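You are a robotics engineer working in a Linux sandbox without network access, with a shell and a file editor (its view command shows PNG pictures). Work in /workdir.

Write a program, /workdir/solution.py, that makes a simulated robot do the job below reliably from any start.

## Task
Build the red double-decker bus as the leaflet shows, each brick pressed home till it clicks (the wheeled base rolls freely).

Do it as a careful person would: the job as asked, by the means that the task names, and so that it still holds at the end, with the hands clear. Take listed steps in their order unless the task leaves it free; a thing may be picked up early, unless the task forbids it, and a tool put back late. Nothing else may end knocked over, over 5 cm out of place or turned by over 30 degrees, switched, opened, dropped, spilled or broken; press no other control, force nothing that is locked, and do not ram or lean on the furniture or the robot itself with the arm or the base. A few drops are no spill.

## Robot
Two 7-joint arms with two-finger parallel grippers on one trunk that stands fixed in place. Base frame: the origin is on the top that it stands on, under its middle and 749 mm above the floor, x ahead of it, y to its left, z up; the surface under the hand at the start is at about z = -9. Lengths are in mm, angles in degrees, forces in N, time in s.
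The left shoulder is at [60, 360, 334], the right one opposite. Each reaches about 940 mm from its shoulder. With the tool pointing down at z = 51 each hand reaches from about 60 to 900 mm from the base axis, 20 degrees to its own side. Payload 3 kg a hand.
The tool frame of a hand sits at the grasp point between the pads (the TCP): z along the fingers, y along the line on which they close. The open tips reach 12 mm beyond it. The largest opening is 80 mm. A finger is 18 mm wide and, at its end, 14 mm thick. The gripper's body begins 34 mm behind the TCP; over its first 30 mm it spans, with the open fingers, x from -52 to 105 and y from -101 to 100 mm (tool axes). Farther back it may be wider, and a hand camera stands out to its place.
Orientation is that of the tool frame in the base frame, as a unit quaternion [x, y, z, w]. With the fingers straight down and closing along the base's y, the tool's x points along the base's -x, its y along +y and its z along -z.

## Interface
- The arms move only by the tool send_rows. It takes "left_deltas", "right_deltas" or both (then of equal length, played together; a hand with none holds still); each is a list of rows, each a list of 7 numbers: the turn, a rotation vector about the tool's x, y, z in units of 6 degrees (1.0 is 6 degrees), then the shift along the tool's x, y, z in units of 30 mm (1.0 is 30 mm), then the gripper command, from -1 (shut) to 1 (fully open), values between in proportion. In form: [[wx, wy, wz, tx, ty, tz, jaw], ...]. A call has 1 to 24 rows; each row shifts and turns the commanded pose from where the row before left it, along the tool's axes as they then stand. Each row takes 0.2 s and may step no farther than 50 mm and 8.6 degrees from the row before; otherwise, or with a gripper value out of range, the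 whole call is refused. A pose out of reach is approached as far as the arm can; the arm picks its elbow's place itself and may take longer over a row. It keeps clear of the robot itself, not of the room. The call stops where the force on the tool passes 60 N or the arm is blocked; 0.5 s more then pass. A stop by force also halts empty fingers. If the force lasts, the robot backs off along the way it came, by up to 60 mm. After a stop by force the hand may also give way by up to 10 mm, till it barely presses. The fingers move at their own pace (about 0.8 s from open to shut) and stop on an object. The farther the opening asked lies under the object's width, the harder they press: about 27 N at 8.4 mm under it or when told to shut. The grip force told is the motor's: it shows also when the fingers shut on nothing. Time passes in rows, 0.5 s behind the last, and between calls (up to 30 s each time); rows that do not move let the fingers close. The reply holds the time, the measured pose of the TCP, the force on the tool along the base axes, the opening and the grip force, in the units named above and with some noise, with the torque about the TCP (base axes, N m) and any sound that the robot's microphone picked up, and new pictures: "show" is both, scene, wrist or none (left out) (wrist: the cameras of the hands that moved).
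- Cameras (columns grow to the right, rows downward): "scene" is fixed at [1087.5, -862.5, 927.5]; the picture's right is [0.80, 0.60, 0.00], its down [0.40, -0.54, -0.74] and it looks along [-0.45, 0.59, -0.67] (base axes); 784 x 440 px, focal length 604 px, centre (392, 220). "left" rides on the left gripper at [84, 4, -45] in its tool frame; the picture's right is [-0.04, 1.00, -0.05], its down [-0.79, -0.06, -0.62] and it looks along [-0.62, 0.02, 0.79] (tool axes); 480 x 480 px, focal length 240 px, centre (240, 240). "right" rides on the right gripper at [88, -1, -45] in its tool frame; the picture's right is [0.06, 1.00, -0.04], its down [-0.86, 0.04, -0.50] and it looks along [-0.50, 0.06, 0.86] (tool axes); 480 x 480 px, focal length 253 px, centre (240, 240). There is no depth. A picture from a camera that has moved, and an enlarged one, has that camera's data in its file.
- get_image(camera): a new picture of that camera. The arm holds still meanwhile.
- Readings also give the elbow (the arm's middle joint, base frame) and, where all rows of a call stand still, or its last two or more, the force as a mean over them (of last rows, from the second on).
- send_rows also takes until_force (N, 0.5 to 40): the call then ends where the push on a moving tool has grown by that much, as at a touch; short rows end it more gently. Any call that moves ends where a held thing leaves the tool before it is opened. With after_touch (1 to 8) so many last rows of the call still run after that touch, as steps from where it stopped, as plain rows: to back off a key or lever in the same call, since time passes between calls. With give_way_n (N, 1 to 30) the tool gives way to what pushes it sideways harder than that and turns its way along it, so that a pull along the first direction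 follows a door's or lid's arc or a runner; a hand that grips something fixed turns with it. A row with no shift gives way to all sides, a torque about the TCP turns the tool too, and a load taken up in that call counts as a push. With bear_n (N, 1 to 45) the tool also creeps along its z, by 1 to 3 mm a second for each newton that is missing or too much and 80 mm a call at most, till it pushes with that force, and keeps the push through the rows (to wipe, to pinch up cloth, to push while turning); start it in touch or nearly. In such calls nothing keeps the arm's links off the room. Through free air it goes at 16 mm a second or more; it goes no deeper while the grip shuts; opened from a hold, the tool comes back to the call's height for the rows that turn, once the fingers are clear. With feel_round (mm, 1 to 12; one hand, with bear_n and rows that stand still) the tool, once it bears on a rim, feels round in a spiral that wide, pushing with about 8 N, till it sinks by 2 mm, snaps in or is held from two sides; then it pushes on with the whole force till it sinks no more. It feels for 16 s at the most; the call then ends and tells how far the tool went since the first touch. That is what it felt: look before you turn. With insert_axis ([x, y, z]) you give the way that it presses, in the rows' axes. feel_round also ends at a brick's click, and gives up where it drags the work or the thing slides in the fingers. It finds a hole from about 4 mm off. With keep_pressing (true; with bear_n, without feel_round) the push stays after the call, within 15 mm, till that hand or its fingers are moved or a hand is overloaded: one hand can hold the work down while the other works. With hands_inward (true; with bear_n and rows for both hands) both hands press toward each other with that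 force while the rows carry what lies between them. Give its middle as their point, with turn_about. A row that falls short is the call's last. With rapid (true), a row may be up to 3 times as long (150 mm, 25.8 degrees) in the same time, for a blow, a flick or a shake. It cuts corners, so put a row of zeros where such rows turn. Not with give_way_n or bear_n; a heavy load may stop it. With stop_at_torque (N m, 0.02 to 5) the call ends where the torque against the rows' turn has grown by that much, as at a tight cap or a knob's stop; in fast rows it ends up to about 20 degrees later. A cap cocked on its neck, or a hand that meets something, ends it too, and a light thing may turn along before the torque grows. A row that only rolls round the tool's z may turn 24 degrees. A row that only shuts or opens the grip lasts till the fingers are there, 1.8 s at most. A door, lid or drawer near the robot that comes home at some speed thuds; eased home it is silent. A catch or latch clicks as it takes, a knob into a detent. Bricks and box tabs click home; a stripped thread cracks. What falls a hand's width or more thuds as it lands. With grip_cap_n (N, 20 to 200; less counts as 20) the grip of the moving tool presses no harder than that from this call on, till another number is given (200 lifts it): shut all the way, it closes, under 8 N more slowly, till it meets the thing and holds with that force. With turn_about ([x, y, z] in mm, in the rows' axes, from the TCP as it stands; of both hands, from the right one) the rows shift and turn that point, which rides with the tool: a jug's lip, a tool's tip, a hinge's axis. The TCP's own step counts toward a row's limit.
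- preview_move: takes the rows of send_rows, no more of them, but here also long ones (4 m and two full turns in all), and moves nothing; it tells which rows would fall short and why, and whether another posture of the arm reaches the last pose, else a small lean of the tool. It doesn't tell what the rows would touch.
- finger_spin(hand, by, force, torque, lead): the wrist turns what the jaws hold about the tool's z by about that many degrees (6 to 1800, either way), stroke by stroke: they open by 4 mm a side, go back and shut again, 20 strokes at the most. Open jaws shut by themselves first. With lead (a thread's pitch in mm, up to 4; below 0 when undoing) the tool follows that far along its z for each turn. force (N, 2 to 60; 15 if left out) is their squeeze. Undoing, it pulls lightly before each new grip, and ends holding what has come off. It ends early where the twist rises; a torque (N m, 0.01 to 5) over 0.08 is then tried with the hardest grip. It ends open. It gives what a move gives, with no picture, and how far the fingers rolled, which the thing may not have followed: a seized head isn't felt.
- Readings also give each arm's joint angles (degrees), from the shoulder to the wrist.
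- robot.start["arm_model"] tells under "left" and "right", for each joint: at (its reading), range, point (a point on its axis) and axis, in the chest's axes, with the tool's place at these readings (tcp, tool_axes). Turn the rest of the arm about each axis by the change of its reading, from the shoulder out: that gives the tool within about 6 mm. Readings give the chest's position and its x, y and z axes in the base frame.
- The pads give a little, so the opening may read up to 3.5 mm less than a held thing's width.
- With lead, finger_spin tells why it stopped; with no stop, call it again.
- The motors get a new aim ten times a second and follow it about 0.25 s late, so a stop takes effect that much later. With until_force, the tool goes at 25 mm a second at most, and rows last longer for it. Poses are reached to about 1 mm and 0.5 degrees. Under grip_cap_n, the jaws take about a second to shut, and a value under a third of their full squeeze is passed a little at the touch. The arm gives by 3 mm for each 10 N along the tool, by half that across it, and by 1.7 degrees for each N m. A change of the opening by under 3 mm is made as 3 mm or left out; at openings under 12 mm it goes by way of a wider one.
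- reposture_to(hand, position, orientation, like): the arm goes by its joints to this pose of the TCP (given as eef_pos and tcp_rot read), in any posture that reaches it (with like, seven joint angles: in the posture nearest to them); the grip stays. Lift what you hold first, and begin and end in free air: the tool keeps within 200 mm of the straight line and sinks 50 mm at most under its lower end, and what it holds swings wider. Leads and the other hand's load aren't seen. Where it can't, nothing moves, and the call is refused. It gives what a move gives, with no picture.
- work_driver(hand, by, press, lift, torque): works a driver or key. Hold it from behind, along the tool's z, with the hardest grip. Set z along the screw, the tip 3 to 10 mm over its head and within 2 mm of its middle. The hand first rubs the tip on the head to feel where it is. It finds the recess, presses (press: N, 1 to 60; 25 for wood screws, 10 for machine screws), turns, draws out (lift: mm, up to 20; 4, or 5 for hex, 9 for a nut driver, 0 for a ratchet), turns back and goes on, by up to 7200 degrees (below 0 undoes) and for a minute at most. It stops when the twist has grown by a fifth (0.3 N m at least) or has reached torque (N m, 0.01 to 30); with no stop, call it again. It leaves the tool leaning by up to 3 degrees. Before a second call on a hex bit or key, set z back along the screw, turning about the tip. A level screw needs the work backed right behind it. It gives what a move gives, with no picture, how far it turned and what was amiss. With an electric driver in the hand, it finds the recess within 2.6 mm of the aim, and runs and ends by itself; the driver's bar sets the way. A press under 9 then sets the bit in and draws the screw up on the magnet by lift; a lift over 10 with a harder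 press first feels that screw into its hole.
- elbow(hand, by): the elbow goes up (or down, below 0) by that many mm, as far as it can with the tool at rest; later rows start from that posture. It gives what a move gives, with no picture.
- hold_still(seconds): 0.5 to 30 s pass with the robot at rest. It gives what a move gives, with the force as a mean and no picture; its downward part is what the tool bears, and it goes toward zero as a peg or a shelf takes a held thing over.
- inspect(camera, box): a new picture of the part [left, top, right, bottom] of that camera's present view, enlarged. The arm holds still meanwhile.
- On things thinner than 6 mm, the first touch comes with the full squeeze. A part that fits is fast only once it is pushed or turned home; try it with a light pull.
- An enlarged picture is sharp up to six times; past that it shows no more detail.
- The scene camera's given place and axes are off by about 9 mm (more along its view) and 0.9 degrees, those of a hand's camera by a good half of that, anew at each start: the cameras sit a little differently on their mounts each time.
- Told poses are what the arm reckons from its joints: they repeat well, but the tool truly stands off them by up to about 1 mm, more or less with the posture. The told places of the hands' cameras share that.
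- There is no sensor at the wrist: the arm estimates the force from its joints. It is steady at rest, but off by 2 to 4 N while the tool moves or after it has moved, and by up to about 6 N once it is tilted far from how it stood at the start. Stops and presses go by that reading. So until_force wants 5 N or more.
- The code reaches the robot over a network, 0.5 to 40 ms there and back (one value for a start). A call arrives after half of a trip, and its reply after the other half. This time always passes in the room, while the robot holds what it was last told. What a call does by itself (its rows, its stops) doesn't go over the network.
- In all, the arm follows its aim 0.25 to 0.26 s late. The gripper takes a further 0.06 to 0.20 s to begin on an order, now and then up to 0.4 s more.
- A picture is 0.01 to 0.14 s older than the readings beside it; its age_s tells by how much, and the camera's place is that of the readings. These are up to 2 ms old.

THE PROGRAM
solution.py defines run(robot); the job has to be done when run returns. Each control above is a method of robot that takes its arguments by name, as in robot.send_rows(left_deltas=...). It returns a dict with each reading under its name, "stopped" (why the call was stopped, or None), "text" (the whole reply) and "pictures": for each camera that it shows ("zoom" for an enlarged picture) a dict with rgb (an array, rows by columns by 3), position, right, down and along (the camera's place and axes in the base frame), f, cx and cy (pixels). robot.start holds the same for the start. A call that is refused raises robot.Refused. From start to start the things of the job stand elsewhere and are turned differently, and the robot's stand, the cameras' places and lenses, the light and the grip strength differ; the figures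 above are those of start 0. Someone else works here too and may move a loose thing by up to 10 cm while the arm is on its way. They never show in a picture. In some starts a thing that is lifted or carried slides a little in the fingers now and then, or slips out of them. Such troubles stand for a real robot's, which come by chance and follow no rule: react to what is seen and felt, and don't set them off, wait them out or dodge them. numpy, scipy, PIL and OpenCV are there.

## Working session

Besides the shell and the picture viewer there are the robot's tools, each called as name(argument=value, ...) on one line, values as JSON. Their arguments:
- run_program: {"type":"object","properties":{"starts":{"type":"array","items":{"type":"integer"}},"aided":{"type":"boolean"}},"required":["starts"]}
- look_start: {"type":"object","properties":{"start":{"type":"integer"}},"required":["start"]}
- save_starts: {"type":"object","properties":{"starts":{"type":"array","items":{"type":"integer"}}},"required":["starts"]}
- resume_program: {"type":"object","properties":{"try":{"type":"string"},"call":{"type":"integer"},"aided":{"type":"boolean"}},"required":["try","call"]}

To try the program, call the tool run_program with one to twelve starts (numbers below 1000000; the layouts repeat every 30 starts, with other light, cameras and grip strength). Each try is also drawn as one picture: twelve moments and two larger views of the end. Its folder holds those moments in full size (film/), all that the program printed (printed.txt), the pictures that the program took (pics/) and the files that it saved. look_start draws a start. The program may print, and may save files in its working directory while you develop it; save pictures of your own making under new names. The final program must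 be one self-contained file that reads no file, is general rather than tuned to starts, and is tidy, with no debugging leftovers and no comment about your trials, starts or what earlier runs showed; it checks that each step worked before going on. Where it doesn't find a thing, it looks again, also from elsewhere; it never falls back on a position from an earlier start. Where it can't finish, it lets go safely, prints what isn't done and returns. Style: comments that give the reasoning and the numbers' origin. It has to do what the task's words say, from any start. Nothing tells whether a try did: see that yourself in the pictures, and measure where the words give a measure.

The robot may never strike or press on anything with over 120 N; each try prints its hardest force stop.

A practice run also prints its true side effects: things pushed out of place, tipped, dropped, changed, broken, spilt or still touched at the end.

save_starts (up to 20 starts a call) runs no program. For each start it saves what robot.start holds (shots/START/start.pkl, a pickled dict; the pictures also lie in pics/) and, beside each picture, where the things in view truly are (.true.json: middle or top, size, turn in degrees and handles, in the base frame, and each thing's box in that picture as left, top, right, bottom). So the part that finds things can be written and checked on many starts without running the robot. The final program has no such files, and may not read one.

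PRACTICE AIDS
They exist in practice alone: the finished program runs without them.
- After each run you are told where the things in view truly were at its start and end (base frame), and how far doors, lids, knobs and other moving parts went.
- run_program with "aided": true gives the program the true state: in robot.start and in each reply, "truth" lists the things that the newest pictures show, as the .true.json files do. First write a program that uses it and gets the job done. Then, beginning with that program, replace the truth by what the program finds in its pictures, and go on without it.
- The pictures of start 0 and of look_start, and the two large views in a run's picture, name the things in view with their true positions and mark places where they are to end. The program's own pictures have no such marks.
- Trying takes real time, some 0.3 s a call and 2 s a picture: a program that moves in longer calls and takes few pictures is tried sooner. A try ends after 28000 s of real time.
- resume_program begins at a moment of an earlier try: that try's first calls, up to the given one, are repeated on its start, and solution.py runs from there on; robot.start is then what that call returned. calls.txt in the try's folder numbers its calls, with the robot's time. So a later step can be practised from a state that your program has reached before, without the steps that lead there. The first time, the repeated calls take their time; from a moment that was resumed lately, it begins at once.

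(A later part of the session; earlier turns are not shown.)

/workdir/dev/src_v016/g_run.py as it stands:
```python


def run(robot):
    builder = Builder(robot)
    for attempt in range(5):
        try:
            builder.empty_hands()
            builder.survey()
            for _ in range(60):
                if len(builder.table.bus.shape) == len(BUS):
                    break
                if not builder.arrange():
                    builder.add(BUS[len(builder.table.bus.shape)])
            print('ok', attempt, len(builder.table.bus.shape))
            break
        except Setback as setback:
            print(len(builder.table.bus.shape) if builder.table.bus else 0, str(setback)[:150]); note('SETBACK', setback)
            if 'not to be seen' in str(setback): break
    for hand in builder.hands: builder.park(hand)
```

```bash
cd /workdir/dev; head -c 29000 src/f_job.py
```

```text
# ---------------------------------------------------------------- the job
TOUCH = 7.0            # N; the force reading wanders by up to 4 N while the arm moves
HARDEST_PRESS = 48.0   # N; a push fit takes up to 42 N, and the arm stops itself at 60 N
STANDOFF = LOOSE_HEIGHT + 12
# Under a light push, a part that is in line sinks about 1 mm over the studs' bevels.
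ENTERED = STUD_HEIGHT - 0.65


class Builder:
    def __init__(self, robot):
        self.hands = [Hand(robot, side) for side in ("left", "right")]
        # The task gives the table at about z = -9, which puts the mat's top at about 0.
        mat, _ = find_mat([view_of(picture) for picture in robot.start["pictures"].values()], 0.0)
        self.table = Table(self.hands, mat)
        self.shots = []
        self.sited = False   # whether a place for building has been chosen
        self.site = None     # that place, while the bus has yet to be brought there

    @property
    def built(self):
        """How many blocks of the bus are in place, the base included."""
        return len(self.table.bus.shape) if self.table.bus else 0

    # ------------------------------------------------------------ moving
    def park(self, hand):
        """Takes the hand aside, out of the other one's way and out of its pictures."""
        rest = pointing_down([400, 490 * hand.outward, 380], 0)
        if np.linalg.norm(hand.pose[:3, 3] - rest[:3, 3]) > 30:
            self.travel(hand, rest, alone=True)

    def travel(self, hand, goal, alone=False):
        """Takes the hand to the goal through free air; the other one makes way first."""
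        if not alone:
            self.park(next(other for other in self.hands if other is not hand))
        why = hand.follow(self.table.route(hand, goal))
        miss = twist_between(hand.pose, goal)
        if why or np.linalg.norm(miss[:3]) > 10 or np.linalg.norm(miss[3:]) > 4:
            note('   miss', miss, goal[:3, 3], hand.reading('joint angles'))  #DEV
            raise Setback(f"the {hand.side} hand didn't get where it was sent ({why or 'out of reach'})")

    def go_and_look(self, hand, goal):
        """Takes the empty hand to a viewpoint well above everything, with the arm in its upright posture."""
        if abs(hand.reading("joint angles")[2]) > 90:
            # An arm that is wound this far only unwinds calmly where its upper arm stands vertical.
            self.travel(hand, pointing_down(hand.shoulder + [560, 0, 20], 0))
            hand.straighten()
        self.travel(hand, goal)
        hand.straighten()

    def lower(self, hand, *poses):
        """Moves slowly through the poses unless something is touched. Returns by how much it stays too high."""
        if hand.follow(poses, pace=5, rest=0, until_force=TOUCH):
            hand.follow([])
        return hand.pose[2, 3] - poses[-1][2, 3]

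    # ------------------------------------------------------------ looking
    def photograph(self, stray):
        """Pictures from high above each half of the mat; stray moves the viewpoints by up to so many mm."""
        self.shots = []
        for side in (1, -1):
            spot = place(self.table.mat.pose, [20, 150 * side, 445] + RANDOM.uniform(-stray, stray, 3) * [0.5, 1, 0])
            poses = np.array([pointing_down(spot - [back, 0, 0], heading(self.table.mat.pose[:, 0]), 20)
                              for back in range(0, 300, 20)])
            hand = min(self.hands, key=lambda each: np.linalg.norm(spot - each.shoulder))
            self.go_and_look(hand, poses[hand.reaches(poses, 20).argmax()])
            self.shots.append((hand, *hand.panorama(self.table.mat.grown([45 + stray, 45 + stray, 0]))))

    def interpret(self):
        """Finds the mat, the leaflet, the bus and the loose parts in the last photographs."""
        table = self.table
        wide, sharp = ([shot[0].corrected(shot[column]) for shot in self.shots] for column in (1, 2))
        table.mat, _ = find_mat(wide, table.level)
        m1 = _  #DEV
        table.board, _ = find_board(wide, table.mat)
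        note('mat', table.mat.pose[:3, 3], heading(table.mat.pose[:, 0]), table.mat.high, m1, 'board', table.board.pose[:3, 3], heading(table.board.pose[:, 0]), _)  #DEV
        begun = table.bus is not None and len(table.bus.shape) > 1
        if begun:
            self.find_bus(sharp)
        for view in sharp:
            view.blockers += [table.board] + (table.bus.boxes() if begun else [])
        things = recognise(sharp, wide, table.mat, FORMS if begun else (BASE, *FORMS))
        for t in things: note('   ', t.kind, t.foot.round(1), round(heading(t.pose[:, 0])), 'tilt', round(tilt_of(t.pose)), t.info)  #DEV
        if not begun:
            table.bus = next((thing for thing in things if thing.kind == BASE), None)
        table.parts = []
        for thing in things:
            # The set has no spare parts, so one too many is a chance likeness.
            if self.missing()[thing.kind]:
                bed = table.bed_of(thing)
                table.parts.append(thing if bed is None else thing.at(levelled(thing.pose, bed)))

    def find_bus(self, views):
        """Looks for the begun bus where it was last seen, and failing that everywhere."""
        table, bus = self.table, self.table.bus
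        spread, doubt = [2, 2, 0, 0, 0, 1.5], [99, 99, 1.5, 3, 3, 30]
        found = best_of(locate(view, bus.at(levelled(bus.pose, table.level)), spread, doubt, 300) for view in views)
        if found.mark < 0.6:
            # It may also stand askew, with wheels off the mat.
            spread, doubt = [2, 2, 1, 3, 1, 1.5], [99, 99, 4, 9, 3, 30]
            for view in views:
                rough = best_of([found] + [match(view, bus.at(pose), spread, doubt, 150)
                                           for pose in bus_guesses(view, table.mat, bus.shape)])
                found = best_of([found] + [locate(view, bus.at(twisted(rough.pose, [0, 0, 0, 0, 0, about])), spread, doubt, 500)
                                           for about in (0, 180)])
        note('   find_bus', found.mark, found.pose[:3, 3], heading(found.pose[:, 0]), tilt_of(found.pose), 'was', bus.foot)  #DEV
        if not found.good:
            raise Setback("the bus isn't to be seen")
        bus.pose = found.pose

    def come_above(self, hand, point, yaw):
        """Brings the point into close view, along yaw or against it where there is room for that."""
        away = unit((point - hand.shoulder) * [1, 1, 0])
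        poses = np.array([pointing_down(point + height * UP, yaw + aside)
                          for height in (80, 130) for aside in (0, 180, -90, 90)]
                         + [pointing_down(point + 130 * UP + shift * away, heading(away), 20) for shift in (80, -120)])
        order = np.argsort(np.arange(len(poses)) // 2 * 360 + abs(hand.roll(poses) - hand.roll(hand.pose[None])))
        free = self.table.admits(hand, poses[order], FULL_OPENING, [box.grown(15) for box in self.table.boxes()], 5)
        if not free.any():
            raise Setback(f"the {hand.side} hand has no room for a close look")
        self.go_and_look(hand, poses[order][free.argmax()])

    def examine(self, hand, thing, yaw):
        """Brings the thing's pose up to date from a close view, and returns that view."""
        self.come_above(hand, thing.summit(), yaw)
        view = hand.look(thing.hull().grown(14))
        found = locate(view, thing, [3, 3, 2, 4, 4, 2], [20, 20, 4, 15, 15, 20], 800)
        note('   examine', hand.side, thing.kind, 'mark', found.mark, 'change', twist_between(thing.pose, found.pose), 'z', found.pose[2, 3] - self.table.level, 'tilt', tilt_of(found.pose))  #DEV
        if not found.good:
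            raise Setback(f"the {thing.kind} isn't where it was")
        thing.pose = found.pose
        return view

    def calibrate(self, hand):
        """Finds how the camera truly sits on the hand, from four views of one part that have to agree."""
        table, options = self.table, []
        for rank, part in enumerate(table.parts):
            bearing = heading(part.foot - hand.shoulder)
            poses = np.array([pointing_down(part.foot + height * UP, bearing - hand.outward * yaw, lean)
                              for yaw, height, lean in ((40, 200, 0), (-50, 130, 0), (40, 110, 25), (130, 130, 0))])
            if inset(table.mat, part.foot) > 35 and table.admits(hand, poses, FULL_OPENING, [], 20).all():
                distance = np.linalg.norm((part.foot - hand.shoulder)[:2])
                cost = abs(distance - 560) / 30 + rank + 6 * (part.kind not in (RED4, BLUE4)) + RANDOM.uniform(0, 3)
                options.append((cost, part, poses))
        if not options:
            raise Setback(f"no part lies where the {hand.side} camera can be checked on it")
        _, part, poses = min(options, key=lambda option: option[0])
        crown, sightings = crown_of(part.shape), []

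        def misfit(twists):
            mount, truth = twisted(hand.told_mount, twists[:6]), twisted(part.pose @ crown, twists[6:])
            return np.concatenate([twists[:6] / [5, 5, 5, 0.5, 0.5, 0.5]]   # the told mount's stated error
                                  + [weight @ twist_between(truth, tool @ mount @ seen) for tool, seen, weight in sightings])

        for number, pose in enumerate(poses):
            self.go_and_look(hand, pose)
            spread = 8 if number < 2 else 3
            view = hand.look(part.hull().grown(3 * spread))
            found = locate(view, part, [spread, spread, spread / 2, 2, 2, 2], [30, 30, 15, 5, 5, 10])
            if found.mark < 0.68:
                raise Setback(f"the {part.kind} isn't clearly to be seen where it was")
            # The arm's own errors, 0.3 mm and 0.08 degrees, add to those of the fit.
            weight = np.linalg.inv(np.linalg.cholesky(found.covariance + np.diag([0.3] * 3 + [0.08] * 3) ** 2))
            sightings.append((view.camera @ inverse(hand.mount), inverse(view.camera) @ found.pose @ crown, weight))
            result = least_squares(misfit, np.zeros(12))
            hand.mount = twisted(hand.told_mount, result.x[:6])
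            part.pose = twisted(part.pose @ crown, result.x[6:]) @ inverse(crown)
            note('   cal', hand.side, part.kind, found.mark, result.x[:6], abs(result.fun).max(), part.foot)  #DEV
        if abs(result.fun[6:]).max() > 4.5:
            hand.mount = hand.told_mount
            raise Setback(f"the {hand.side} camera's views of the {part.kind} disagree")
        hand.calibrated = True
        table.mat.pose[2, 3] = part.foot[2]

    def missing(self):
        return Counter(block.kind for block in BUS[self.built:]) - Counter(part.kind for part in self.table.parts)

    def survey(self):
        """Finds everything afresh, looking from other places while something is missing."""
        for stray in (0, 60, 100):
            self.photograph(stray)
            self.interpret()
            for hand in self.hands:
                if not hand.calibrated:
                    self.calibrate(hand)
                    if all(each.calibrated for each in self.hands):
                        self.interpret()
            self.dump()  #DEV
            if not self.missing():
                return
        raise Setback("not to be seen: " + ", ".join(map(str, self.missing().elements())))

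    def dump(self):  #DEV
        self.dumps = getattr(self, 'dumps', 0) + 1  #DEV
        raw = lambda t: ([(tuple(b.kind), b.x, b.z) for b in t.shape], t.pose)  #DEV
        pickle.dump(dict(mat=tuple(self.table.mat), board=tuple(self.table.board), bus=self.table.bus and raw(self.table.bus), parts=[raw(t) for t in self.table.parts], mounts=[h.mount for h in self.hands], views=[[(cv2.imencode('.png', v.rgb)[1], v.camera, v.f, v.centre, [tuple(b) for b in v.blockers]) for v in map(s[0].corrected, s[1:])] for s in self.shots]), open(f'survey{self.dumps}.pkl', 'wb'))  #DEV

    # ------------------------------------------------------------ handling
    def pick(self, thing, plain):
        """Takes the thing up and returns the hand that holds it; None if a close look shows that there is no room."""
        table = self.table
        hand, grip = table.takes(thing, plain, self.hands)[0]
        self.examine(hand, thing, heading(-grip.pose[:, 0]))
        if table.bed_of(thing) is not None:
            pose = levelled(thing.pose, thing.foot[2])
            table.shift_heights(thing.foot[2] - table.bed_of(thing))
            thing.pose = pose
        takes = table.takes(thing, plain, [hand])
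        if not takes:
            return None
        grip = takes[0][1]
        hand.opening = grip.opening
        # A last look from just above: someone may have moved the thing in the meantime.
        hover = max(thing.summit()[2], table.level + LOOSE_HEIGHT) + TIP + 10
        self.travel(hand, raised(grip.pose, hover - grip.pose[2, 3]))
        found = match(hand.look(thing.hull().grown(5)), thing, [1, 1, 0.5, 1, 1, 1], [5, 5, 1, 2, 2, 5], 200)
        change = twist_between(thing.pose, found.pose)
        note('   hover', hand.side, 'yaw', grip.yaw, 'lean', 180 - tilt_of(grip.pose), 'open', grip.opening, 'cost', grip.cost, 'mark', found.mark, change)  #DEV
        if not found.good or abs(change[:3]).max() > 3 or abs(change[3:]).max() > 4:
            raise Setback(f"the {thing.kind} isn't where it was")
        goal = frame([*(found.pose - thing.pose)[:2, 3], 0]) @ grip.pose
        thing.pose = found.pose
        # A plate is so thin that the ground beside it has to be felt.
        probe = 4.0 * (thing.kind.height == PLATE and tilt_of(thing.pose) < 45)
        short = self.lower(hand, *(raised(goal, height) for height in np.arange(2, -probe - 1, -2))) - probe
        if short > 2:
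            raise Setback(f"the fingers met something beside the {thing.kind}")
        if probe:
            hand.follow([raised(goal, max(short + SOLE_GAP, -1))])
        hand.set_opening(0)
        note('   shut short', short, 'z', hand.pose[2, 3] - table.level, 'err', hand.pose[:3, 3] - goal[:3, 3], hand.reading('opening'), hand.reading('grasp_force'), hand.reading('wrist_force'), hand.reply['time'])  #DEV
        if not -4 < hand.reading("opening") - grip.span < 3:
            raise Setback(f"the fingers didn't close on the {thing.kind}")
        # The pads have squared the thing up and centred it between them.
        pose = inverse(hand.pose) @ thing.pose
        if thing.kind.studs == 2 and abs(pose[1, 0]) > 0.5:
            pose = twisted(pose, [0, 0, 0, 0, 0, 90])
        across = pose[:3, :3] @ np.round(pose[1, :3])
        hand.load = thing.at(frame(axes=turn(*np.degrees(np.cross(across, [0, 1, 0])))) @ pose)
        hand.load.pose[1, 3] = 0
        if thing in table.parts:
            table.parts.remove(thing)
        return hand

    def check_load(self, hand):
        """Measures how the held thing sits in the fingers."""
        load = hand.load
        view = hand.look(load.at(hand.pose @ load.pose).hull().grown(4))
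        tool = view.camera @ inverse(hand.mount)
        held = load.at(tool @ load.pose)
        # The flat pads leave it free only to slide along them and to swing about the line between them.
        closing = abs(load.pose[1, :3])
        freedom = np.r_[1 - closing, closing]
        found = match(view, held, 0.4 + freedom, 0.4 + 5 * freedom, 200)
        if found.mark < 0.7:
            found = best_of([found, locate(view, held, 0.6 + 5 * freedom, 0.6 + 15 * freedom)])
        note('   load mark', found.mark, twist_between(held.pose, found.pose), 'sd', np.sqrt(np.diag(found.covariance)))  #DEV
        if not found.good:
            raise Setback(f"the {load.kind} isn't to be seen in the fingers")
        load.pose = inverse(tool) @ found.pose

    def let_go(self, hand):
        hand.load = None
        hand.set_opening(hand.reading("opening") + 2 * FINGER_PLAY)

    def put_down(self, hand, pose):
        """Sets the held thing on the mat at the pose. Returns it, or None if it had to be left to topple there."""
        tipped = release(hand, hand.load)[0]
        goal = pose @ tipped @ inverse(hand.load.pose)
        self.travel(hand, raised(goal, LOOSE_HEIGHT + 10))
        short = self.lower(hand, raised(goal, 1), raised(goal, -0.5))
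        thing = hand.load.at(levelled(hand.pose @ hand.load.pose, self.table.level))
        note('   put', thing.kind, thing.foot, heading(thing.pose[:, 0]), 'tipped', tilt_of(tipped), 'lean', 180 - tilt_of(goal), 'short', short, hand.reading('wrist_force'), hand.reading('joint angles'))  #DEV
        self.let_go(hand)
        if short > 4:
            raise Setback(f"the {thing.kind} met something as it was put down")
        return thing if tilt_of(tipped) < 15 else None

    def move_part(self, part, obstacles):
        """Lays the part flat at a place where it can be taken for building in spite of the obstacles."""
        note('MOVE', part.kind, part.foot, max(h.reply['time'] for h in self.hands))  #DEV
        hand = self.pick(part, plain=False)
        if hand:
            self.travel(hand, raised(hand.pose, STANDOFF))
            self.check_load(hand)
            part = self.put_down(hand, self.table.spot_for(hand, obstacles))
            if part:
                self.table.parts.append(part)
            else:
                self.survey()

    def move_bus(self, site):
        table = self.table
        note('MOVE BUS', table.bus.foot, site[:3, 3], heading(site[:, 0]))  #DEV
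        hand = self.pick(table.bus, plain=False)
        if hand:
            table.carried, table.bus.pose = table.bus, hand.pose @ hand.load.pose
            self.travel(hand, raised(hand.pose, STANDOFF))
            self.check_load(hand)
            sites = np.array([site, site @ frame(axes=turn(0, 0, 180))])
            tools = sites @ inverse(hand.load.pose)
            cost = abs(hand.roll(tools) - hand.roll(hand.pose[None])) + 360 * ~hand.reaches(tools)
            self.put_down(hand, sites[cost.argmin()])
            table.bus.pose, table.carried, self.site = sites[cost.argmin()], None, None
            self.examine(hand, table.bus, heading(table.bus.pose[:, 1]))

    def arrange(self):
        """Moves one thing so that the bus stands well and leaves room to take each part. False if nothing needs it."""
        table, bus = self.table, self.table.bus
        if self.site is None and (tilt_of(bus.pose) > 3 or not table.suit_building(bus.pose[None], 0)[0] or not self.sited):
            self.site, self.sited = table.best_site(self.stuck()), True
            note('SITE', self.site[:3, 3], heading(self.site[:, 0]), 'from', bus.foot, heading(bus.pose[:, 0]))  #DEV
            if np.allclose(self.site, bus.pose):
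                self.site = None
        spare = 4.0 * (len(bus.shape) == 1)
        finished = [box.grown([2 * spare, 0, 0]) for box in Thing(BUS, bus.pose if self.site is None else self.site).boxes()]
        awkward = [part for part in table.parts
                   if not table.takes(part, True, self.hands, table.boxes(part, bus) + [box.grown(spare) for box in finished])
                   or clearance(frame()[None], part.boxes(), finished)[0] < spare + 3]
        for part in sorted(awkward, key=lambda part: -part.summit()[2] * (table.bed_of(part) is None)):
            if table.takes(part, False, self.hands):
                self.move_part(part, table.boxes(part) + finished)
                return True
        if self.site is not None and table.takes(bus, False, self.hands) \
                and clearance(frame()[None], finished, table.boxes(bus))[0] > 0:
            self.move_bus(self.site)
            return True
        if not awkward and self.site is None:
            return False
        # What has to move is hemmed in: clear away its nearest neighbour, or else the bus.
        hemmed = (awkward + [bus])[0]
        gaps = {part: clearance(frame()[None], part.boxes(), hemmed.boxes())[0] for part in table.parts if part is not hemmed}
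        for part in sorted(gaps, key=gaps.get):
            if gaps[part] < 24 and table.takes(part, False, self.hands):
                self.move_part(part, table.boxes(part) + finished + [hemmed.hull().grown(15)])
                return True
        if self.site is None and self.stuck():
            self.sited = False
            return True
        raise Setback(f"there is no room to take the {hemmed.kind}")

    def stuck(self):
        """The parts that can't be taken in any way until the bus is moved."""
        table = self.table
        return [part for part in table.parts if inset(table.bus.hull(), part.foot) > -110
                and not table.takes(part, False, self.hands)
                and table.takes(part, False, self.hands, table.boxes(part, table.bus))]

    # ------------------------------------------------------------ building
    def press(self, hand, home, patience):
        """Pushes down from just above contact until the part clicks, which puts the TCP at about home.

        Returns whether the part went onto the studs and whether it clicked, and leaves the hand at
        rest where it got to. A part that merely stands on the studs is pressed with patience newtons
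        at most: if it slipped in under the full force, it would strike home hard.

        The arm gives by about 0.5 mm for each newton, and as it gives, the tool also swerves
        away from the shoulder by a third of that. Each step allows for this and mends what
        is left, yielding 0.15 mm for each newton of sideways force so as not to fight the studs."""
        unloaded, inward = hand.reading("wrist_force"), unit((hand.shoulder - home) * [1, 1, 0])
        lead, force, entered, clicked = np.zeros(3), np.zeros(3), False, False
        entry = home[2] + ENTERED
        # Where the tool gets beyond home without a click, the part is sliding in the fingers.
        while not clicked and force[2] < (HARDEST_PRESS if entered else patience) and hand.pose[2, 3] > home[2] - 1.5:
            before = hand.pose[:3, 3]
            step = 0.8 * (home - before + 0.15 * force) * [1, 1, 0] + 2.4 * (0.3 * inward * (force[2] > 3) - UP)
            why = hand.follow([frame(step) @ hand.aim], rest=0)
            lead += step - (hand.pose[:3, 3] - before)
            force = hand.reading("wrist_force") - unloaded
            if force[2] > 5:
                entry = max(entry, hand.pose[2, 3] - 1)
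            entered, clicked = hand.pose[2, 3] < entry, hand.heard_click()
            note('     press', (hand.pose[:3, 3] - home), 'h', hand.pose[2, 3] - home[2], 'F', force, 'lead', lead, hand.reading('wrist_torque'))  #DEV
            if why:
                return entered, clicked
        hand.follow([frame(-lead) @ hand.aim], pace=5)
        return entered, clicked or hand.heard_click()

    def seating(self, hand, block):
        """The tool pose that puts the held part in the block's place."""
        seats = [self.table.bus.pose @ frame([block.x, 0, block.z], turn(0, 0, yaw)) for yaw in (0, 180)]
        tools = np.array(seats) @ inverse(hand.load.pose)
        # With the camera over the bus's middle, more of the bus is in view.
        outside = np.linalg.norm((tools @ hand.mount)[:, :2, 3] - self.table.bus.foot[:2], axis=1)
        return tools[(outside + abs(hand.roll(tools)) / 5 + 999 * ~hand.reaches(tools)).argmin()]

    def sight_bus(self, hand):
        """Measures the bus from where the part hangs over it. False if it has moved since it was last seen."""
        bus, view = self.table.bus, self.view_past_load(hand)
        level, doubt = (bus.foot[2], 2) if hand.bus_level is None else (hand.bus_level, 0.6)
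        found = match(view, bus.at(levelled(bus.pose, level)), [1, 1, 0.5, 0, 0, 0.5], [9, 9, doubt, 0.2, 0.2, 0.5], 200)
        change = twist_between(bus.pose @ crown_of(bus.shape), found.pose @ crown_of(bus.shape))
        note('   bus mark', found.mark, change, 'sd', np.sqrt(np.diag(found.covariance)), hand.reading('joint angles').round())  #DEV
        if not found.good or abs(change[:3]).max() > 4:
            return False
        bus.pose, hand.bus_level = found.pose, found.pose[2, 3]
        return True

    def view_past_load(self, hand):
        pose, low, high = self.table.bus.body()
        view = hand.look(Box(pose, np.r_[low[:2], high[2] - 2 * LOOSE_HEIGHT], high).grown(3))
        view.blockers += [hand.load.at(view.camera @ inverse(hand.mount) @ hand.load.pose).hull().grown(0.5)]
        return view

    def line_up(self, hand, block):
        """Holds the part above its place, and returns the tool pose that seats it as measured from there."""
        bus = self.table.bus
        for _ in range(4):
            self.travel(hand, raised(self.seating(hand, block), STANDOFF))
            self.check_load(hand)
            if not self.sight_bus(hand):
                self.examine(hand, bus, heading(bus.pose[:, 1]))
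                continue
            goal = self.seating(hand, block)
            if np.linalg.norm(twist_between(hand.pose, raised(goal, STANDOFF))) < 8:
                return goal
        raise Setback(f"the {block.kind} can't be lined up with the bus")

    def comes_free(self, hand):
        """Lifts the held part off the studs. If the bus comes up with it, sets both down again."""
        down, lift = hand.pose, 9.0
        hand.follow([raised(down, lift)])
        hanging = self.table.bus.at(raised(self.table.bus.pose, lift))
        found = match(self.view_past_load(hand), hanging, [1, 1, 1, 1, 2, 1], [2, 2, 2, 3, 5, 3], 200)
        note('   free?', found.mark, twist_between(hanging.pose, found.pose))  #DEV
        if not found.good or found.pose[2, 3] < hanging.foot[2] - lift / 2:
            return True
        self.lower(hand, down)
        return False

    def fit(self, hand, block):
        """Sets the held part on its studs and presses it. Returns whether it clicked; the fingers are still shut."""
        bus = self.table.bus
        # The studs take a part that is up to about 0.8 mm off. After two misses, feel round for them.
        for attempt, shift in enumerate(((0, 0), (0, 0), (0.6, 0), (-0.6, 0), (0, 0.6), (0, -0.6), (0, 0))):
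            goal = self.line_up(hand, block)
            # Parts lie only 0.4 mm apart, so it comes down beside its neighbour and closes up just above the studs.
            away = bus.pose[:3, 0] * (bus.shape[-1].z == block.z)
            goal, aside = frame(bus.pose[:3, :2] @ shift + 0.15 * away) @ goal, frame(2.2 * away)
            if self.lower(hand, aside @ raised(goal, STANDOFF - 5), aside @ raised(goal, STUD_HEIGHT + 6.5)) > 1.5:
                continue
            # A touch would set the bus rolling, so a poor landing is repeated while still in the air.
            for tolerance in np.linspace(0.3, 0.5, 6):
                hand.follow([raised(goal, STUD_HEIGHT + 4.5), raised(goal, STUD_HEIGHT + 1.7)])
                note('     stage', twist_between(goal, hand.pose), 'away', away @ goal[:3, 0])  #DEV
                if np.linalg.norm((hand.pose - goal)[:2, 3]) < tolerance:
                    break
            entered, clicked = self.press(hand, goal[:3, 3], patience=12 + 3 * attempt)
            note('   pressed', *shift, 'click', clicked, entered, twist_between(goal, hand.pose), hand.reading('wrist_force'))  #DEV
            if entered or clicked or not self.comes_free(hand):
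                return clicked
        raise Setback(f"the {block.kind} won't go onto its studs")

    def add(self, block):
        """Builds one part into the bus."""
        table, bus = self.table, self.table.bus
        part = min((part for part in table.parts if part.kind == block.kind),
                   key=lambda part: -inset(bus.hull(), part.foot))
        note('ADD', len(bus.shape), part.kind, part.foot, max(h.reply['time'] for h in self.hands), 'cpu', time.process_time())  #DEV
        hand = self.pick(part, plain=True)
        if hand:
            clicked = self.fit(hand, block)
            self.let_go(hand)
            self.secure(hand, block, clicked or hand.heard_click())

    def secure(self, hand, block, clicked):
        """Checks by eye that the part in the block's place is home, and presses it again if it isn't."""
        bus = self.table.bus
        bus.shape += (block,)
        try:
            for attempt in range(3):
                off = self.off_seat(hand)
                note('   CHECK', clicked, off)  #DEV
                if off is None or np.linalg.norm(off[:2]) > 4:
                    break
                # A part that is flush after two full presses is home even if its click went unheard.
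                if off[2] < 2 and (clicked or attempt == 2):
                    clicked = True
                    break
                clicked |= self.press_with_fingertips(hand, off[2])
        finally:
            if not clicked:
                bus.shape = bus.shape[:-1]
        if not clicked:
            raise Setback(f"the {block.kind} didn't click home")

    def off_seat(self, hand):
     
```

```bash
cd /workdir/dev; tail -c +29001 src/f_job.py; cat src/g_run.py
```

```text
   """By what twist the newest part is off its place, as seen from the side; None if it isn't there."""
        bus = self.table.bus
        *older, block = bus.shape
        view, seat = self.examine(hand, bus, heading(bus.pose[:, 1])), frame([block.x, 0, block.z])
        part = Thing((Block(block.kind),), bus.pose @ seat)
        found = match(view, part, [1, 1, 2, 2, 2, 1], [9] * 6, 300)
        view.blockers.append(part.at(found.pose).hull())
        rest = match(view, Thing(tuple(older), bus.pose), [1, 1, 1, 0, 0, 0.5], [9, 9, 3, 1, 1, 3], 200)
        note('   marks', found.mark, rest.mark)  #DEV
        if found.good:
            return twist_between((rest.pose if rest.good else bus.pose) @ seat, found.pose)
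        return None

    def press_with_fingertips(self, hand, proud):
        """Presses on the newest part from above, for when it slides in the grip before it clicks."""
        bus, block = self.table.bus, self.table.bus.shape[-1]
        homes = np.array([levelled(bus.pose, bus.foot[2]) @ pointing_down([block.x, 0, block.top + STUD_HEIGHT + TIP], yaw)
                          for yaw in (0, 180)])
        home = homes[abs(hand.roll(homes)).argmin()]
        hand.set_opening(0)
        self.travel(hand, raised(home, 15))
        self.lower(hand, raised(home, max(proud, 0) + 2.5))
        return self.press(hand, home[:3, 3], patience=24)[1]

    def empty_hands(self):
        """Puts down whatever is still held, and opens the fingers."""
        table = self.table
        for hand in self.hands:
            if hand.load:
                self.put_down(hand, table.bus.pose if table.carried else table.spot_for(hand, table.boxes()))
            elif hand.opening == 0:
                self.let_go(hand)
        table.carried = None


def run(robot):
    builder, setbacks = Builder(robot), Counter()
    # After any setback all is found afresh; eight of them without a new part end the attempt.
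    while builder.built < len(BUS) and setbacks[builder.built] < 8:
        try:
            builder.empty_hands()
            builder.survey()
            moves = 0
            while builder.built < len(BUS):
                if not builder.arrange():
                    builder.add(BUS[builder.built])
                elif (moves := moves + 1) > 2 * len(BUS):
                    raise Setback("the parts can't be laid out so that each can be taken")
        except (Setback, robot.Refused) as trouble:
            setbacks[builder.built] += 1
            print(f"Setback: {trouble}")
            note('SETBACK', builder.built, trouble)  #DEV
            if 'not to be seen:' in str(trouble): break  #DEV
    for step in (builder.empty_hands, *(partial(builder.park, hand) for hand in builder.hands)):
        try:
            step()
        except (Setback, robot.Refused) as trouble:
            print(f"Setback: {trouble}")
    if builder.built < len(BUS):
        print("Not done. Still to be built in:", ", ".join(str(block.kind) for block in BUS[builder.built:]))
    else:
        print("The bus is built.")
```

```bash
cd /workdir; ls runs | tail -30; cat dev/build.sh dev/ed.py dev/lg.sh; for d in runs/021_* runs/020_*; do grep -h "cal " $d/log.txt | awk 'NR%4==0' | cut -c1-130; done
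```

```text
017_start11
018_start0
018_start13
019_start12
019_start14
019_start15
019_start17
019_start18
019_start3
019_start4
019_start6
019_start7
019_start9
020_start6
021_start10
021_start16
021_start20
021_start21
021_start22
021_start23
021_start24
021_start25
021_start26
021_start27
021_start28
021_start8
022_start14
022_start23
022_start24
022_start25
#!/bin/bash
cd /workdir
if [ "$1" = final ]; then cat dev/src/*.py | grep -v '#DEV$' > solution.py; else cat dev/src/*.py > solution.py; fi
python -c "import ast;ast.parse(open('solution.py').read())"; python -m pyflakes solution.py 2>/dev/null; wc -l solution.py
def edit(name, *pairs):
    p=f'/workdir/dev/src/{name}.py';s=open(p).read()
    for a,b in zip(pairs[::2],pairs[1::2]):
        if isinstance(a,tuple):
            assert s.count(a[0])==1,(a[0],s.count(a[0]));i=s.index(a[0]);j=s.index(a[1],i+1) if a[1] else len(s);s=s[:i]+b+s[j:]
        else:
            assert s.count(a)==1,(a,s.count(a));s=s.replace(a,b)
    open(p,'w').write(s)
#!/bin/bash
grep -vE '^    (red|blue|black|white|yellow) |^   cal ' "$1/log.txt" | cut -c1-${2:-210}
   cal left blue 2x4 brick 0.96 [ 1.38  0.43 -0.9   0.35  0.28  0.2 ] 1.0 [ 425.49 -163.96    1.04]
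   cal right blue 2x4 brick 0.95 [ 2.13 -4.37  8.56  0.49  0.27  0.26] 1.71 [401.33 155.94   1.19]
   cal left red 2x4 brick 0.87 [ 1.43  3.32 -4.25 -0.05 -0.23  0.29] 0.85 [613.4   36.71   2.26]
   cal right red 2x4 brick 0.89 [ 2.32  4.89  8.48 -0.3  -0.1   0.15] 1.7 [613.71  35.9    1.35]
   cal left red 2x4 brick 0.88 [-6.52  0.89 -6.05  0.87  0.5   0.05] 1.74 [ 476.8  -171.49    6.8 ]
   cal right blue 2x4 brick 0.93 [-1.18  2.64 -0.46 -0.21 -0.28  0.49] 0.98 [552.7  -29.2    7.12]
   cal left blue 2x4 brick 0.95 [ 2.89 -1.77  0.74 -0.16  0.14 -0.1 ] 0.68 [690.81 253.32   6.71]
   cal right red 2x4 brick 0.86 [-5.06  1.17  3.55  0.66 -0.12  0.16] 1.31 [ 508.72 -275.34    6.79]
   cal left red 2x4 brick 0.93 [10.62  8.64 -3.45  0.07  0.35  0.03] 2.12 [ 403.62 -165.29    0.94]
   cal right blue 2x4 brick 0.89 [ 7.45  2.5   4.41 -0.36  0.27 -0.05] 1.49 [ 591.3  -158.33    0.82]
   cal left blue 2x4 brick 0.95 [-1.32 -0.62 11.68  0.    0.09 -0.06] 2.34 [482.92 251.49   4.08]
   cal right blue 2x4 brick 0.93 [ 2.63  0.08 -1.65  0.51  0.01 -0.04] 1.02 [ 551.17 -147.91    3.25]
   cal left red 2x4 brick 0.72 [11.88 -0.29 -5.14 -1.2  -1.85  1.64] 13.05 [575.87 130.63   3.46]
   cal left red 2x4 brick 0.71 [ -8.71 -10.04  15.05   0.89   1.45  -1.77] 12.24 [572.   126.23 -20.94]
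   cal left white 2x3 plate 0.96 [ 1.49 -4.74  4.03 -0.08 -0.14 -0.06] 0.95 [ 355.25 -135.68    4.83]
   cal right yellow 2x2 brick 0.98 [0.31 0.17 6.75 0.03 0.12 0.2 ] 1.35 [ 514.73 -132.37    4.85]
   cal left blue 2x4 brick 0.94 [-0.4   2.45 -2.44  0.22 -0.21  0.09] 0.5 [551.7  110.33   6.71]
   cal right red 2x4 brick 0.9 [ -4.8   -6.63 -17.21   0.28   0.01   0.3 ] 3.44 [ 655.07 -134.75    6.67]
   cal left blue 2x4 brick 0.97 [ 6.03 -0.33  5.02 -0.23  0.32 -0.15] 1.21 [ 416.83 -198.78    8.47]
   cal right blue 2x4 brick 0.9 [-0.48 -0.39 -7.51  0.27  0.03  0.07] 1.5 [ 544.81 -174.56    7.38]
   cal left red 2x4 brick 0.92 [-2.62  1.7  -0.98  0.24  0.06  0.2 ] 0.52 [477.34 -89.26   7.65]
   cal right red 2x4 brick 0.91 [ 2.77  3.05  4.6  -0.08 -0.1   0.12] 0.92 [ 623.38 -145.46    9.09]
   cal left red 2x4 brick 0.87 [ 2.42  2.45  2.63  0.17 -0.21  0.13] 0.58 [505.73  73.74   4.87]
   cal right red 2x4 brick 0.88 [ 3.12 -2.13 -0.05  0.27  0.1   0.17] 0.8 [505.67  73.42   4.63]
   cal left red 2x4 brick 0.91 [ 3.18 -1.05  3.95  0.32  0.26 -0.21] 0.79 [549.22  54.65   2.71]
   cal right red 2x4 brick 0.87 [-3.23 -1.72 -5.95 -0.55  0.28  0.45] 1.19 [549.74  54.75   2.99]
```

```bash
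cd /workdir/dev; cat th.py; sed -n 1,60p plan.py; cat exp/scr.py
```

```text
from plan import *
ims=[]
for p in sys.argv[1:]:
    b=rebuild(p);t=b.table;wides=[v[0] for v in b.views];sharp=[v[1] for v in b.views]
    for kind in b.missing():
        spots=[(s,30) for s in suspect_spots(wides,t.mat,t.boxes()+[t.board],kind)]+[(t.bus.summit()+5*UP,90)]
        for s,reach in spots:
            t0=time.time();fs=[(any_way_up(v,t.parts+[t.bus],kind,s,reach),v) for v in sharp]
            f,v=max(fs,key=lambda x:x[0].evidence)
            print(len(ims),kind,s.round(),[(round(float(g.mark),2),int(g.evidence),int(tilt_of(g.pose)),int(Thing((Block(kind),),g.pose).hull().corners()[:,2].min()-t.level)) for g,_ in fs],round(time.time()-t0))
            c=v.cropped(f.pose[None,:3,3],55)
            ims.append(cv2.resize(overlay(c,[((Block(kind),),f.pose)],2),(400,400),interpolation=cv2.INTER_AREA) if c else np.zeros((400,400,3),np.uint8))
sheet(ims,7,.5)
from fake import *
import sys
def rebuild(path):
    n=int(path.split('start')[1].split('/')[0]);d=pickle.load(open(path,'rb'))
    b=Builder.__new__(Builder);r=Fake(n);b.hands=[Hand(r,s) for s in('left','right')]
    b.table=t=Table(b.hands,Box(*d['mat']));t.board=Box(*d['board']);b.site,b.sited=None,False
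    mk=lambda x:Thing(tuple(Block(Kind(*k),a,z) for k,a,z in x[0]),x[1])
    t.bus=d['bus'] and mk(d['bus']);t.parts=[mk(x) for x in d['parts']]
    t.parts=[p for p in t.parts if not t.bus or clearance(frame()[None],p.boxes(),[t.bus.body()])[0]>-4]
    for h,m in zip(b.hands,d['mounts']): h.mount=m
    b.views=[[View(cv2.imdecode(v[0],1),*v[1:4],[Box(*x) for x in v[4]]) for v in s] for s in d['views']]
    return b
COL=dict(red=(220,0,0),blue=(90,160,255),black=(0,0,0),white=(255,255,255),yellow=(255,200,0))
def draw(t,marks=()):
    im=np.full((560,900,3),170,np.uint8);o=np.array([260,t.mat.pose[1,3]-450])
    def poly(b,c): cv2.fillConvexPoly(im,cv2.convexHull((b.corners()[:,:2]-o)[:,::-1].astype(np.int32)),c)
    poly(t.mat,(150,120,90));poly(t.board,(220,220,220))
    for p in t.parts+[t.bus]:
        for b in p.boxes(): poly(b,COL[p.kind.colour])
    for a,b in marks: cv2.arrowedLine(im,tuple((a[:2]-o)[::-1].astype(int)),tuple((b[:2]-o)[::-1].astype(int)),(0,255,0),2)
    return im
def sim(path):
    b=rebuild(path);t=b.table;im0=draw(t);marks=[];out=[]
    def pick(thing,plain):
        hand,grip=t.takes(thing,plain,b.hands)[0];hand.opening=grip.opening
        b.travel(hand,grip.pose);hand.reply[hand.side+'_opening']=hand.robot.r[hand.side+'_opening']=grip.span
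        hand.load=thing.at(inverse(hand.pose)@thing.pose@frame(axes=turn(0,0,grip.yaw*(thing.kind.studs==2))))
        if thing in t.parts: t.parts.remove(thing)
        out.append(f'{thing.kind}(t{tilt_of(thing.pose):.0f} y{grip.yaw} c{grip.cost:.1f})');marks.append([thing.foot.copy()]);return hand
    b.pick=pick;b.check_load=lambda h:None;b.examine=lambda *a:None
    pd=b.put_down
    def put(h,p): l=h.load;x=pd(h,p) or l.at(p);marks[-1].append(x.foot);return x
    b.put_down=put;t0=time.time()
    try:
        for k in range(20):
            t1=time.time()
            if not b.arrange(): break
    except Setback as e: out.append('SETBACK '+str(e))
    print(path.split('/')[-2],len(out),round(time.time()-t0,1),round(time.time()-t1,1),out)
    return im0,draw(t,[m for m in marks if len(m)==2])
if __name__=='__main__':
    ims=[]
    for p in sys.argv[1:]: ims+=sim(p)
    sheet(ims,2 if len(ims)<8 else 4,.7 if len(ims)<8 else .5)


def run(robot):
    b = Builder(robot)
    seed = int(abs(robot.start['left_eef_pos'][0] * 10 + robot.start['pictures']['scene']['rgb'].sum())) % 1000
    rng = np.random.default_rng(seed)
    target = rng.integers(3, 8)
    while b.built < target:
        try:
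            b.empty_hands(); b.survey()
            while b.built < target:
                if not b.arrange(): b.add(BUS[b.built])
        except Setback as e: note('SETBACK', e)
    t = b.table; done = []
    for n, part in enumerate(list(rng.permutation(t.parts))[:9]):
        try:
            if any(np.linalg.norm((part.foot - p)[:2]) < 90 for p in done) or not t.takes(part, True, b.hands): continue
            h = b.pick(part, True)
            if not h: continue
            if len(done) < 2:
                g = raised(b.seating(h, Block(part.kind, (-40, 40)[len(done)], t.bus.shape[-1].top)), STANDOFF - 10) @ frame([0, rng.uniform(-9, 9), 0], turn(0, 0, rng.uniform(-25, 25)))
            else:
                spot = t.spot_for(h, t.boxes() + [Box(frame(p), -np.ones(3) * 30, np.ones(3) * 30) for p in done])
                g = raised(spot @ inverse(h.load.pose), 110)
                if n % 3 == 0:
                    o = min(t.parts, key=lambda p: np.linalg.norm(p.foot - spot[:3, 3]))
                    g[:2, 3] = o.foot[:2] + rng.uniform(-22, 22, 2); g[2, 3] -= 50
                else:
                    for k in range(50):
                        g2 = raised(g, 10) @ frame(axes=turn(*([rng.choice([-1, 1]) * rng.uniform(35, 70), 0, 0] if k < 25 and n % 2 else [0, rng.choice([-1, 1]) * rng.uniform(45, 85), 0])))
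                        if h.reaches(g2[None], 10)[0] and t.room_at_board(h, g2[None])[0] > 40 and clearance(g2[None], h.body(), t.boxes())[0] > 15: g = g2; break
            b.travel(h, g); h.load = None; h.set_opening(80); done.append(np.r_[g[:2, 3], t.level])
            note('DROP', part.kind, g[:3, 3], 180 - tilt_of(g))
            h.follow([raised(h.pose, 80)])
        except Setback as e:
            note('SETBACK', e); b.empty_hands()
    for stray in (0, 60):
        b.photograph(stray)
        try: b.interpret()
        except Setback as e: note(e)
        b.dump()
        note('MISSING', b.dumps, [str(k) for k in b.missing().elements()])
    pickle.dump(robot.get_image(camera='scene').get('truth'), open('truth.pkl', 'wb'))
```

```bash
cd /workdir; grep -A9 "MOVE BUS" runs/022_start14/log.txt | cut -c1-200 | head -40; echo; grep -h "load mark" runs/021_*/log.txt runs/022_start{14,23,24}/log.txt | awk '$3<0.72' | cut -c1-100 | head -30
```

```text
MOVE BUS [328.99  51.68   4.89] [373.61  91.2    6.67] 89.14
   examine left black 2x10 base mark 0.71 change [-0.44 -1.2   0.62 -0.26  0.16  0.02] z -0.24 tilt 0.06
   hover left yaw 180 lean 13.0 open 40.6 cost -4.0 mark 0.75 [-0.3   0.23  0.3  -0.1   0.05 -0.  ]
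   shut short 0.21 z 34.39 err [-0.07 -0.14  0.21] 31.9 28.3 [-1.4  0.5  0.3] 174.7
   load mark 0.33 [-1.03  0.05 -2.32 -0.58 -0.11  0.03] sd [0.1  0.05 0.1  0.33 0.09 0.05]
SETBACK the black 2x10 base isn't to be seen in the fingers
   put black 2x10 base [324.97  51.2    5.51] 79.14 tipped 0.0 lean 13.04 short 0.6 [-1.6  0.4  4.7] [ 46.4  19.    1.4 144.9  16.1  27.4 -68.2]
mat [470.57   9.51   5.51] -0.88 [170.24 350.52   0.  ] 0.74 board [274.1   29.05  -3.49] -0.24 0.88
    blue 2x4 brick [ 465.7 -176.7    5.6] 64 tilt 0 (array([-0.53, -0.45]), [0.89, 0.86], [522, 726])
    yellow 2x2 brick [447.  -91.7   5.4] 86 tilt 0 (array([0.21, 0.81]), [0.85, 0.73], [374])
--
MOVE BUS [330.26  51.24   5.19] [373.61  91.2    6.67] 89.14
   straighten [ 70.   2. -21. 154.   1.  24. -53.] [ 51.   2.  -3. 154.  -0.  24. -52.] [ 0.01  0.11 -0.19 -0.12  0.08 -0.05]
   examine left black 2x10 base mark 0.71 change [-0.97 -1.2   0.26 -0.48  0.38  0.01] z -0.06 tilt 0.42
   hover left yaw 180 lean 6.5 open 40.6 cost -4.12 mark 0.74 [ 0.64  0.31  0.43 -0.17  0.   -0.07]
   shut short -0.46 z 33.76 err [-0.93  0.14 -0.66] 31.3 27.9 [0.3 0.6 1. ] 225.2
   load mark 0.74 [-0.53 -3.01 -0.19 -6.79 -0.05  0.09] sd [0.09 0.03 0.07 0.18 0.06 0.04]
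   put black 2x10 base [373.68  91.23   5.44] 89.29 tipped 0.0 lean 6.81 short -0.29 [-1.5  0.6 -0.7] [ 39.2  17.5   0.4 149.6  12.1  18.6 -62.9]
   examine left black 2x10 base mark 0.71 change [ 0.23  0.01 -0.85  0.07 -0.03  0.14] z 0.37 tilt 0.07
ADD 1 red 2x4 brick [366.5  286.46   5.44] 236.0 cpu 89.87
   examine left red 2x4 brick mark 0.86 change [-3.08 -1.12  0.11  0.07  0.14 -0.11] z 0.11 tilt 0.15

   load mark 0.41 [-14.95  -2.35  -2.2   -0.01   9.97   1.69] sd [0.06 0.12 0.1  0.39 0.06 0.12]
   load mark 0.69 [ 0.03  0.08 -0.03 -0.09 -0.09  0.09] sd [0.1  0.04 0.07 0.21 0.06 0.04]
   load mark 0.63 [-0.05  0.3  -0.33  0.1  -0.04  0.12] sd [0.06 0.05 0.06 0.22 0.06 0.05]
   load mark 0.7 [-0.06 -0.18  0.15  0.09  0.08 -0.02] sd [0.06 0.04 0.05 0.18 0.05 0.04]
   load mark 0.68 [ 0.05 -0.14  0.36 -0.91 -0.08 -0.18] sd [0.19 0.03 0.08 0.14 0.12 0.18]
   load mark 0.67 [-0.67 -0.03  0.24 -0.04  0.13  0.12] sd [0.07 0.04 0.05 0.19 0.06 0.04]
   load mark 0.37 [-0.58 -0.1  -1.56  0.03  0.02 -0.19] sd [0.1  0.05 0.08 0.28 0.07 0.06]
   load mark 0.7 [-0.26 -2.04 -0.1  -4.14  0.04 -0.47] sd [0.07 0.04 0.05 0.21 0.05 0.04]
   load mark 0.65 [ 0.22 -0.16  0.2  -0.03  0.05  0.12] sd [0.06 0.05 0.06 0.22 0.06 0.05]
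   load mark 0.33 [-1.03  0.05 -2.32 -0.58 -0.11  0.03] sd [0.1  0.05 0.1  0.33 0.09 0.05]
   load mark 0.69 [ 0.05 -0.18 -0.14  0.1   0.03 -0.11] sd [0.06 0.04 0.05 0.17 0.05 0.04]
   load mark 0.7 [-0.66  0.16  0.3  -0.07  0.1   0.05] sd [0.07 0.04 0.05 0.19 0.06 0.05]
```

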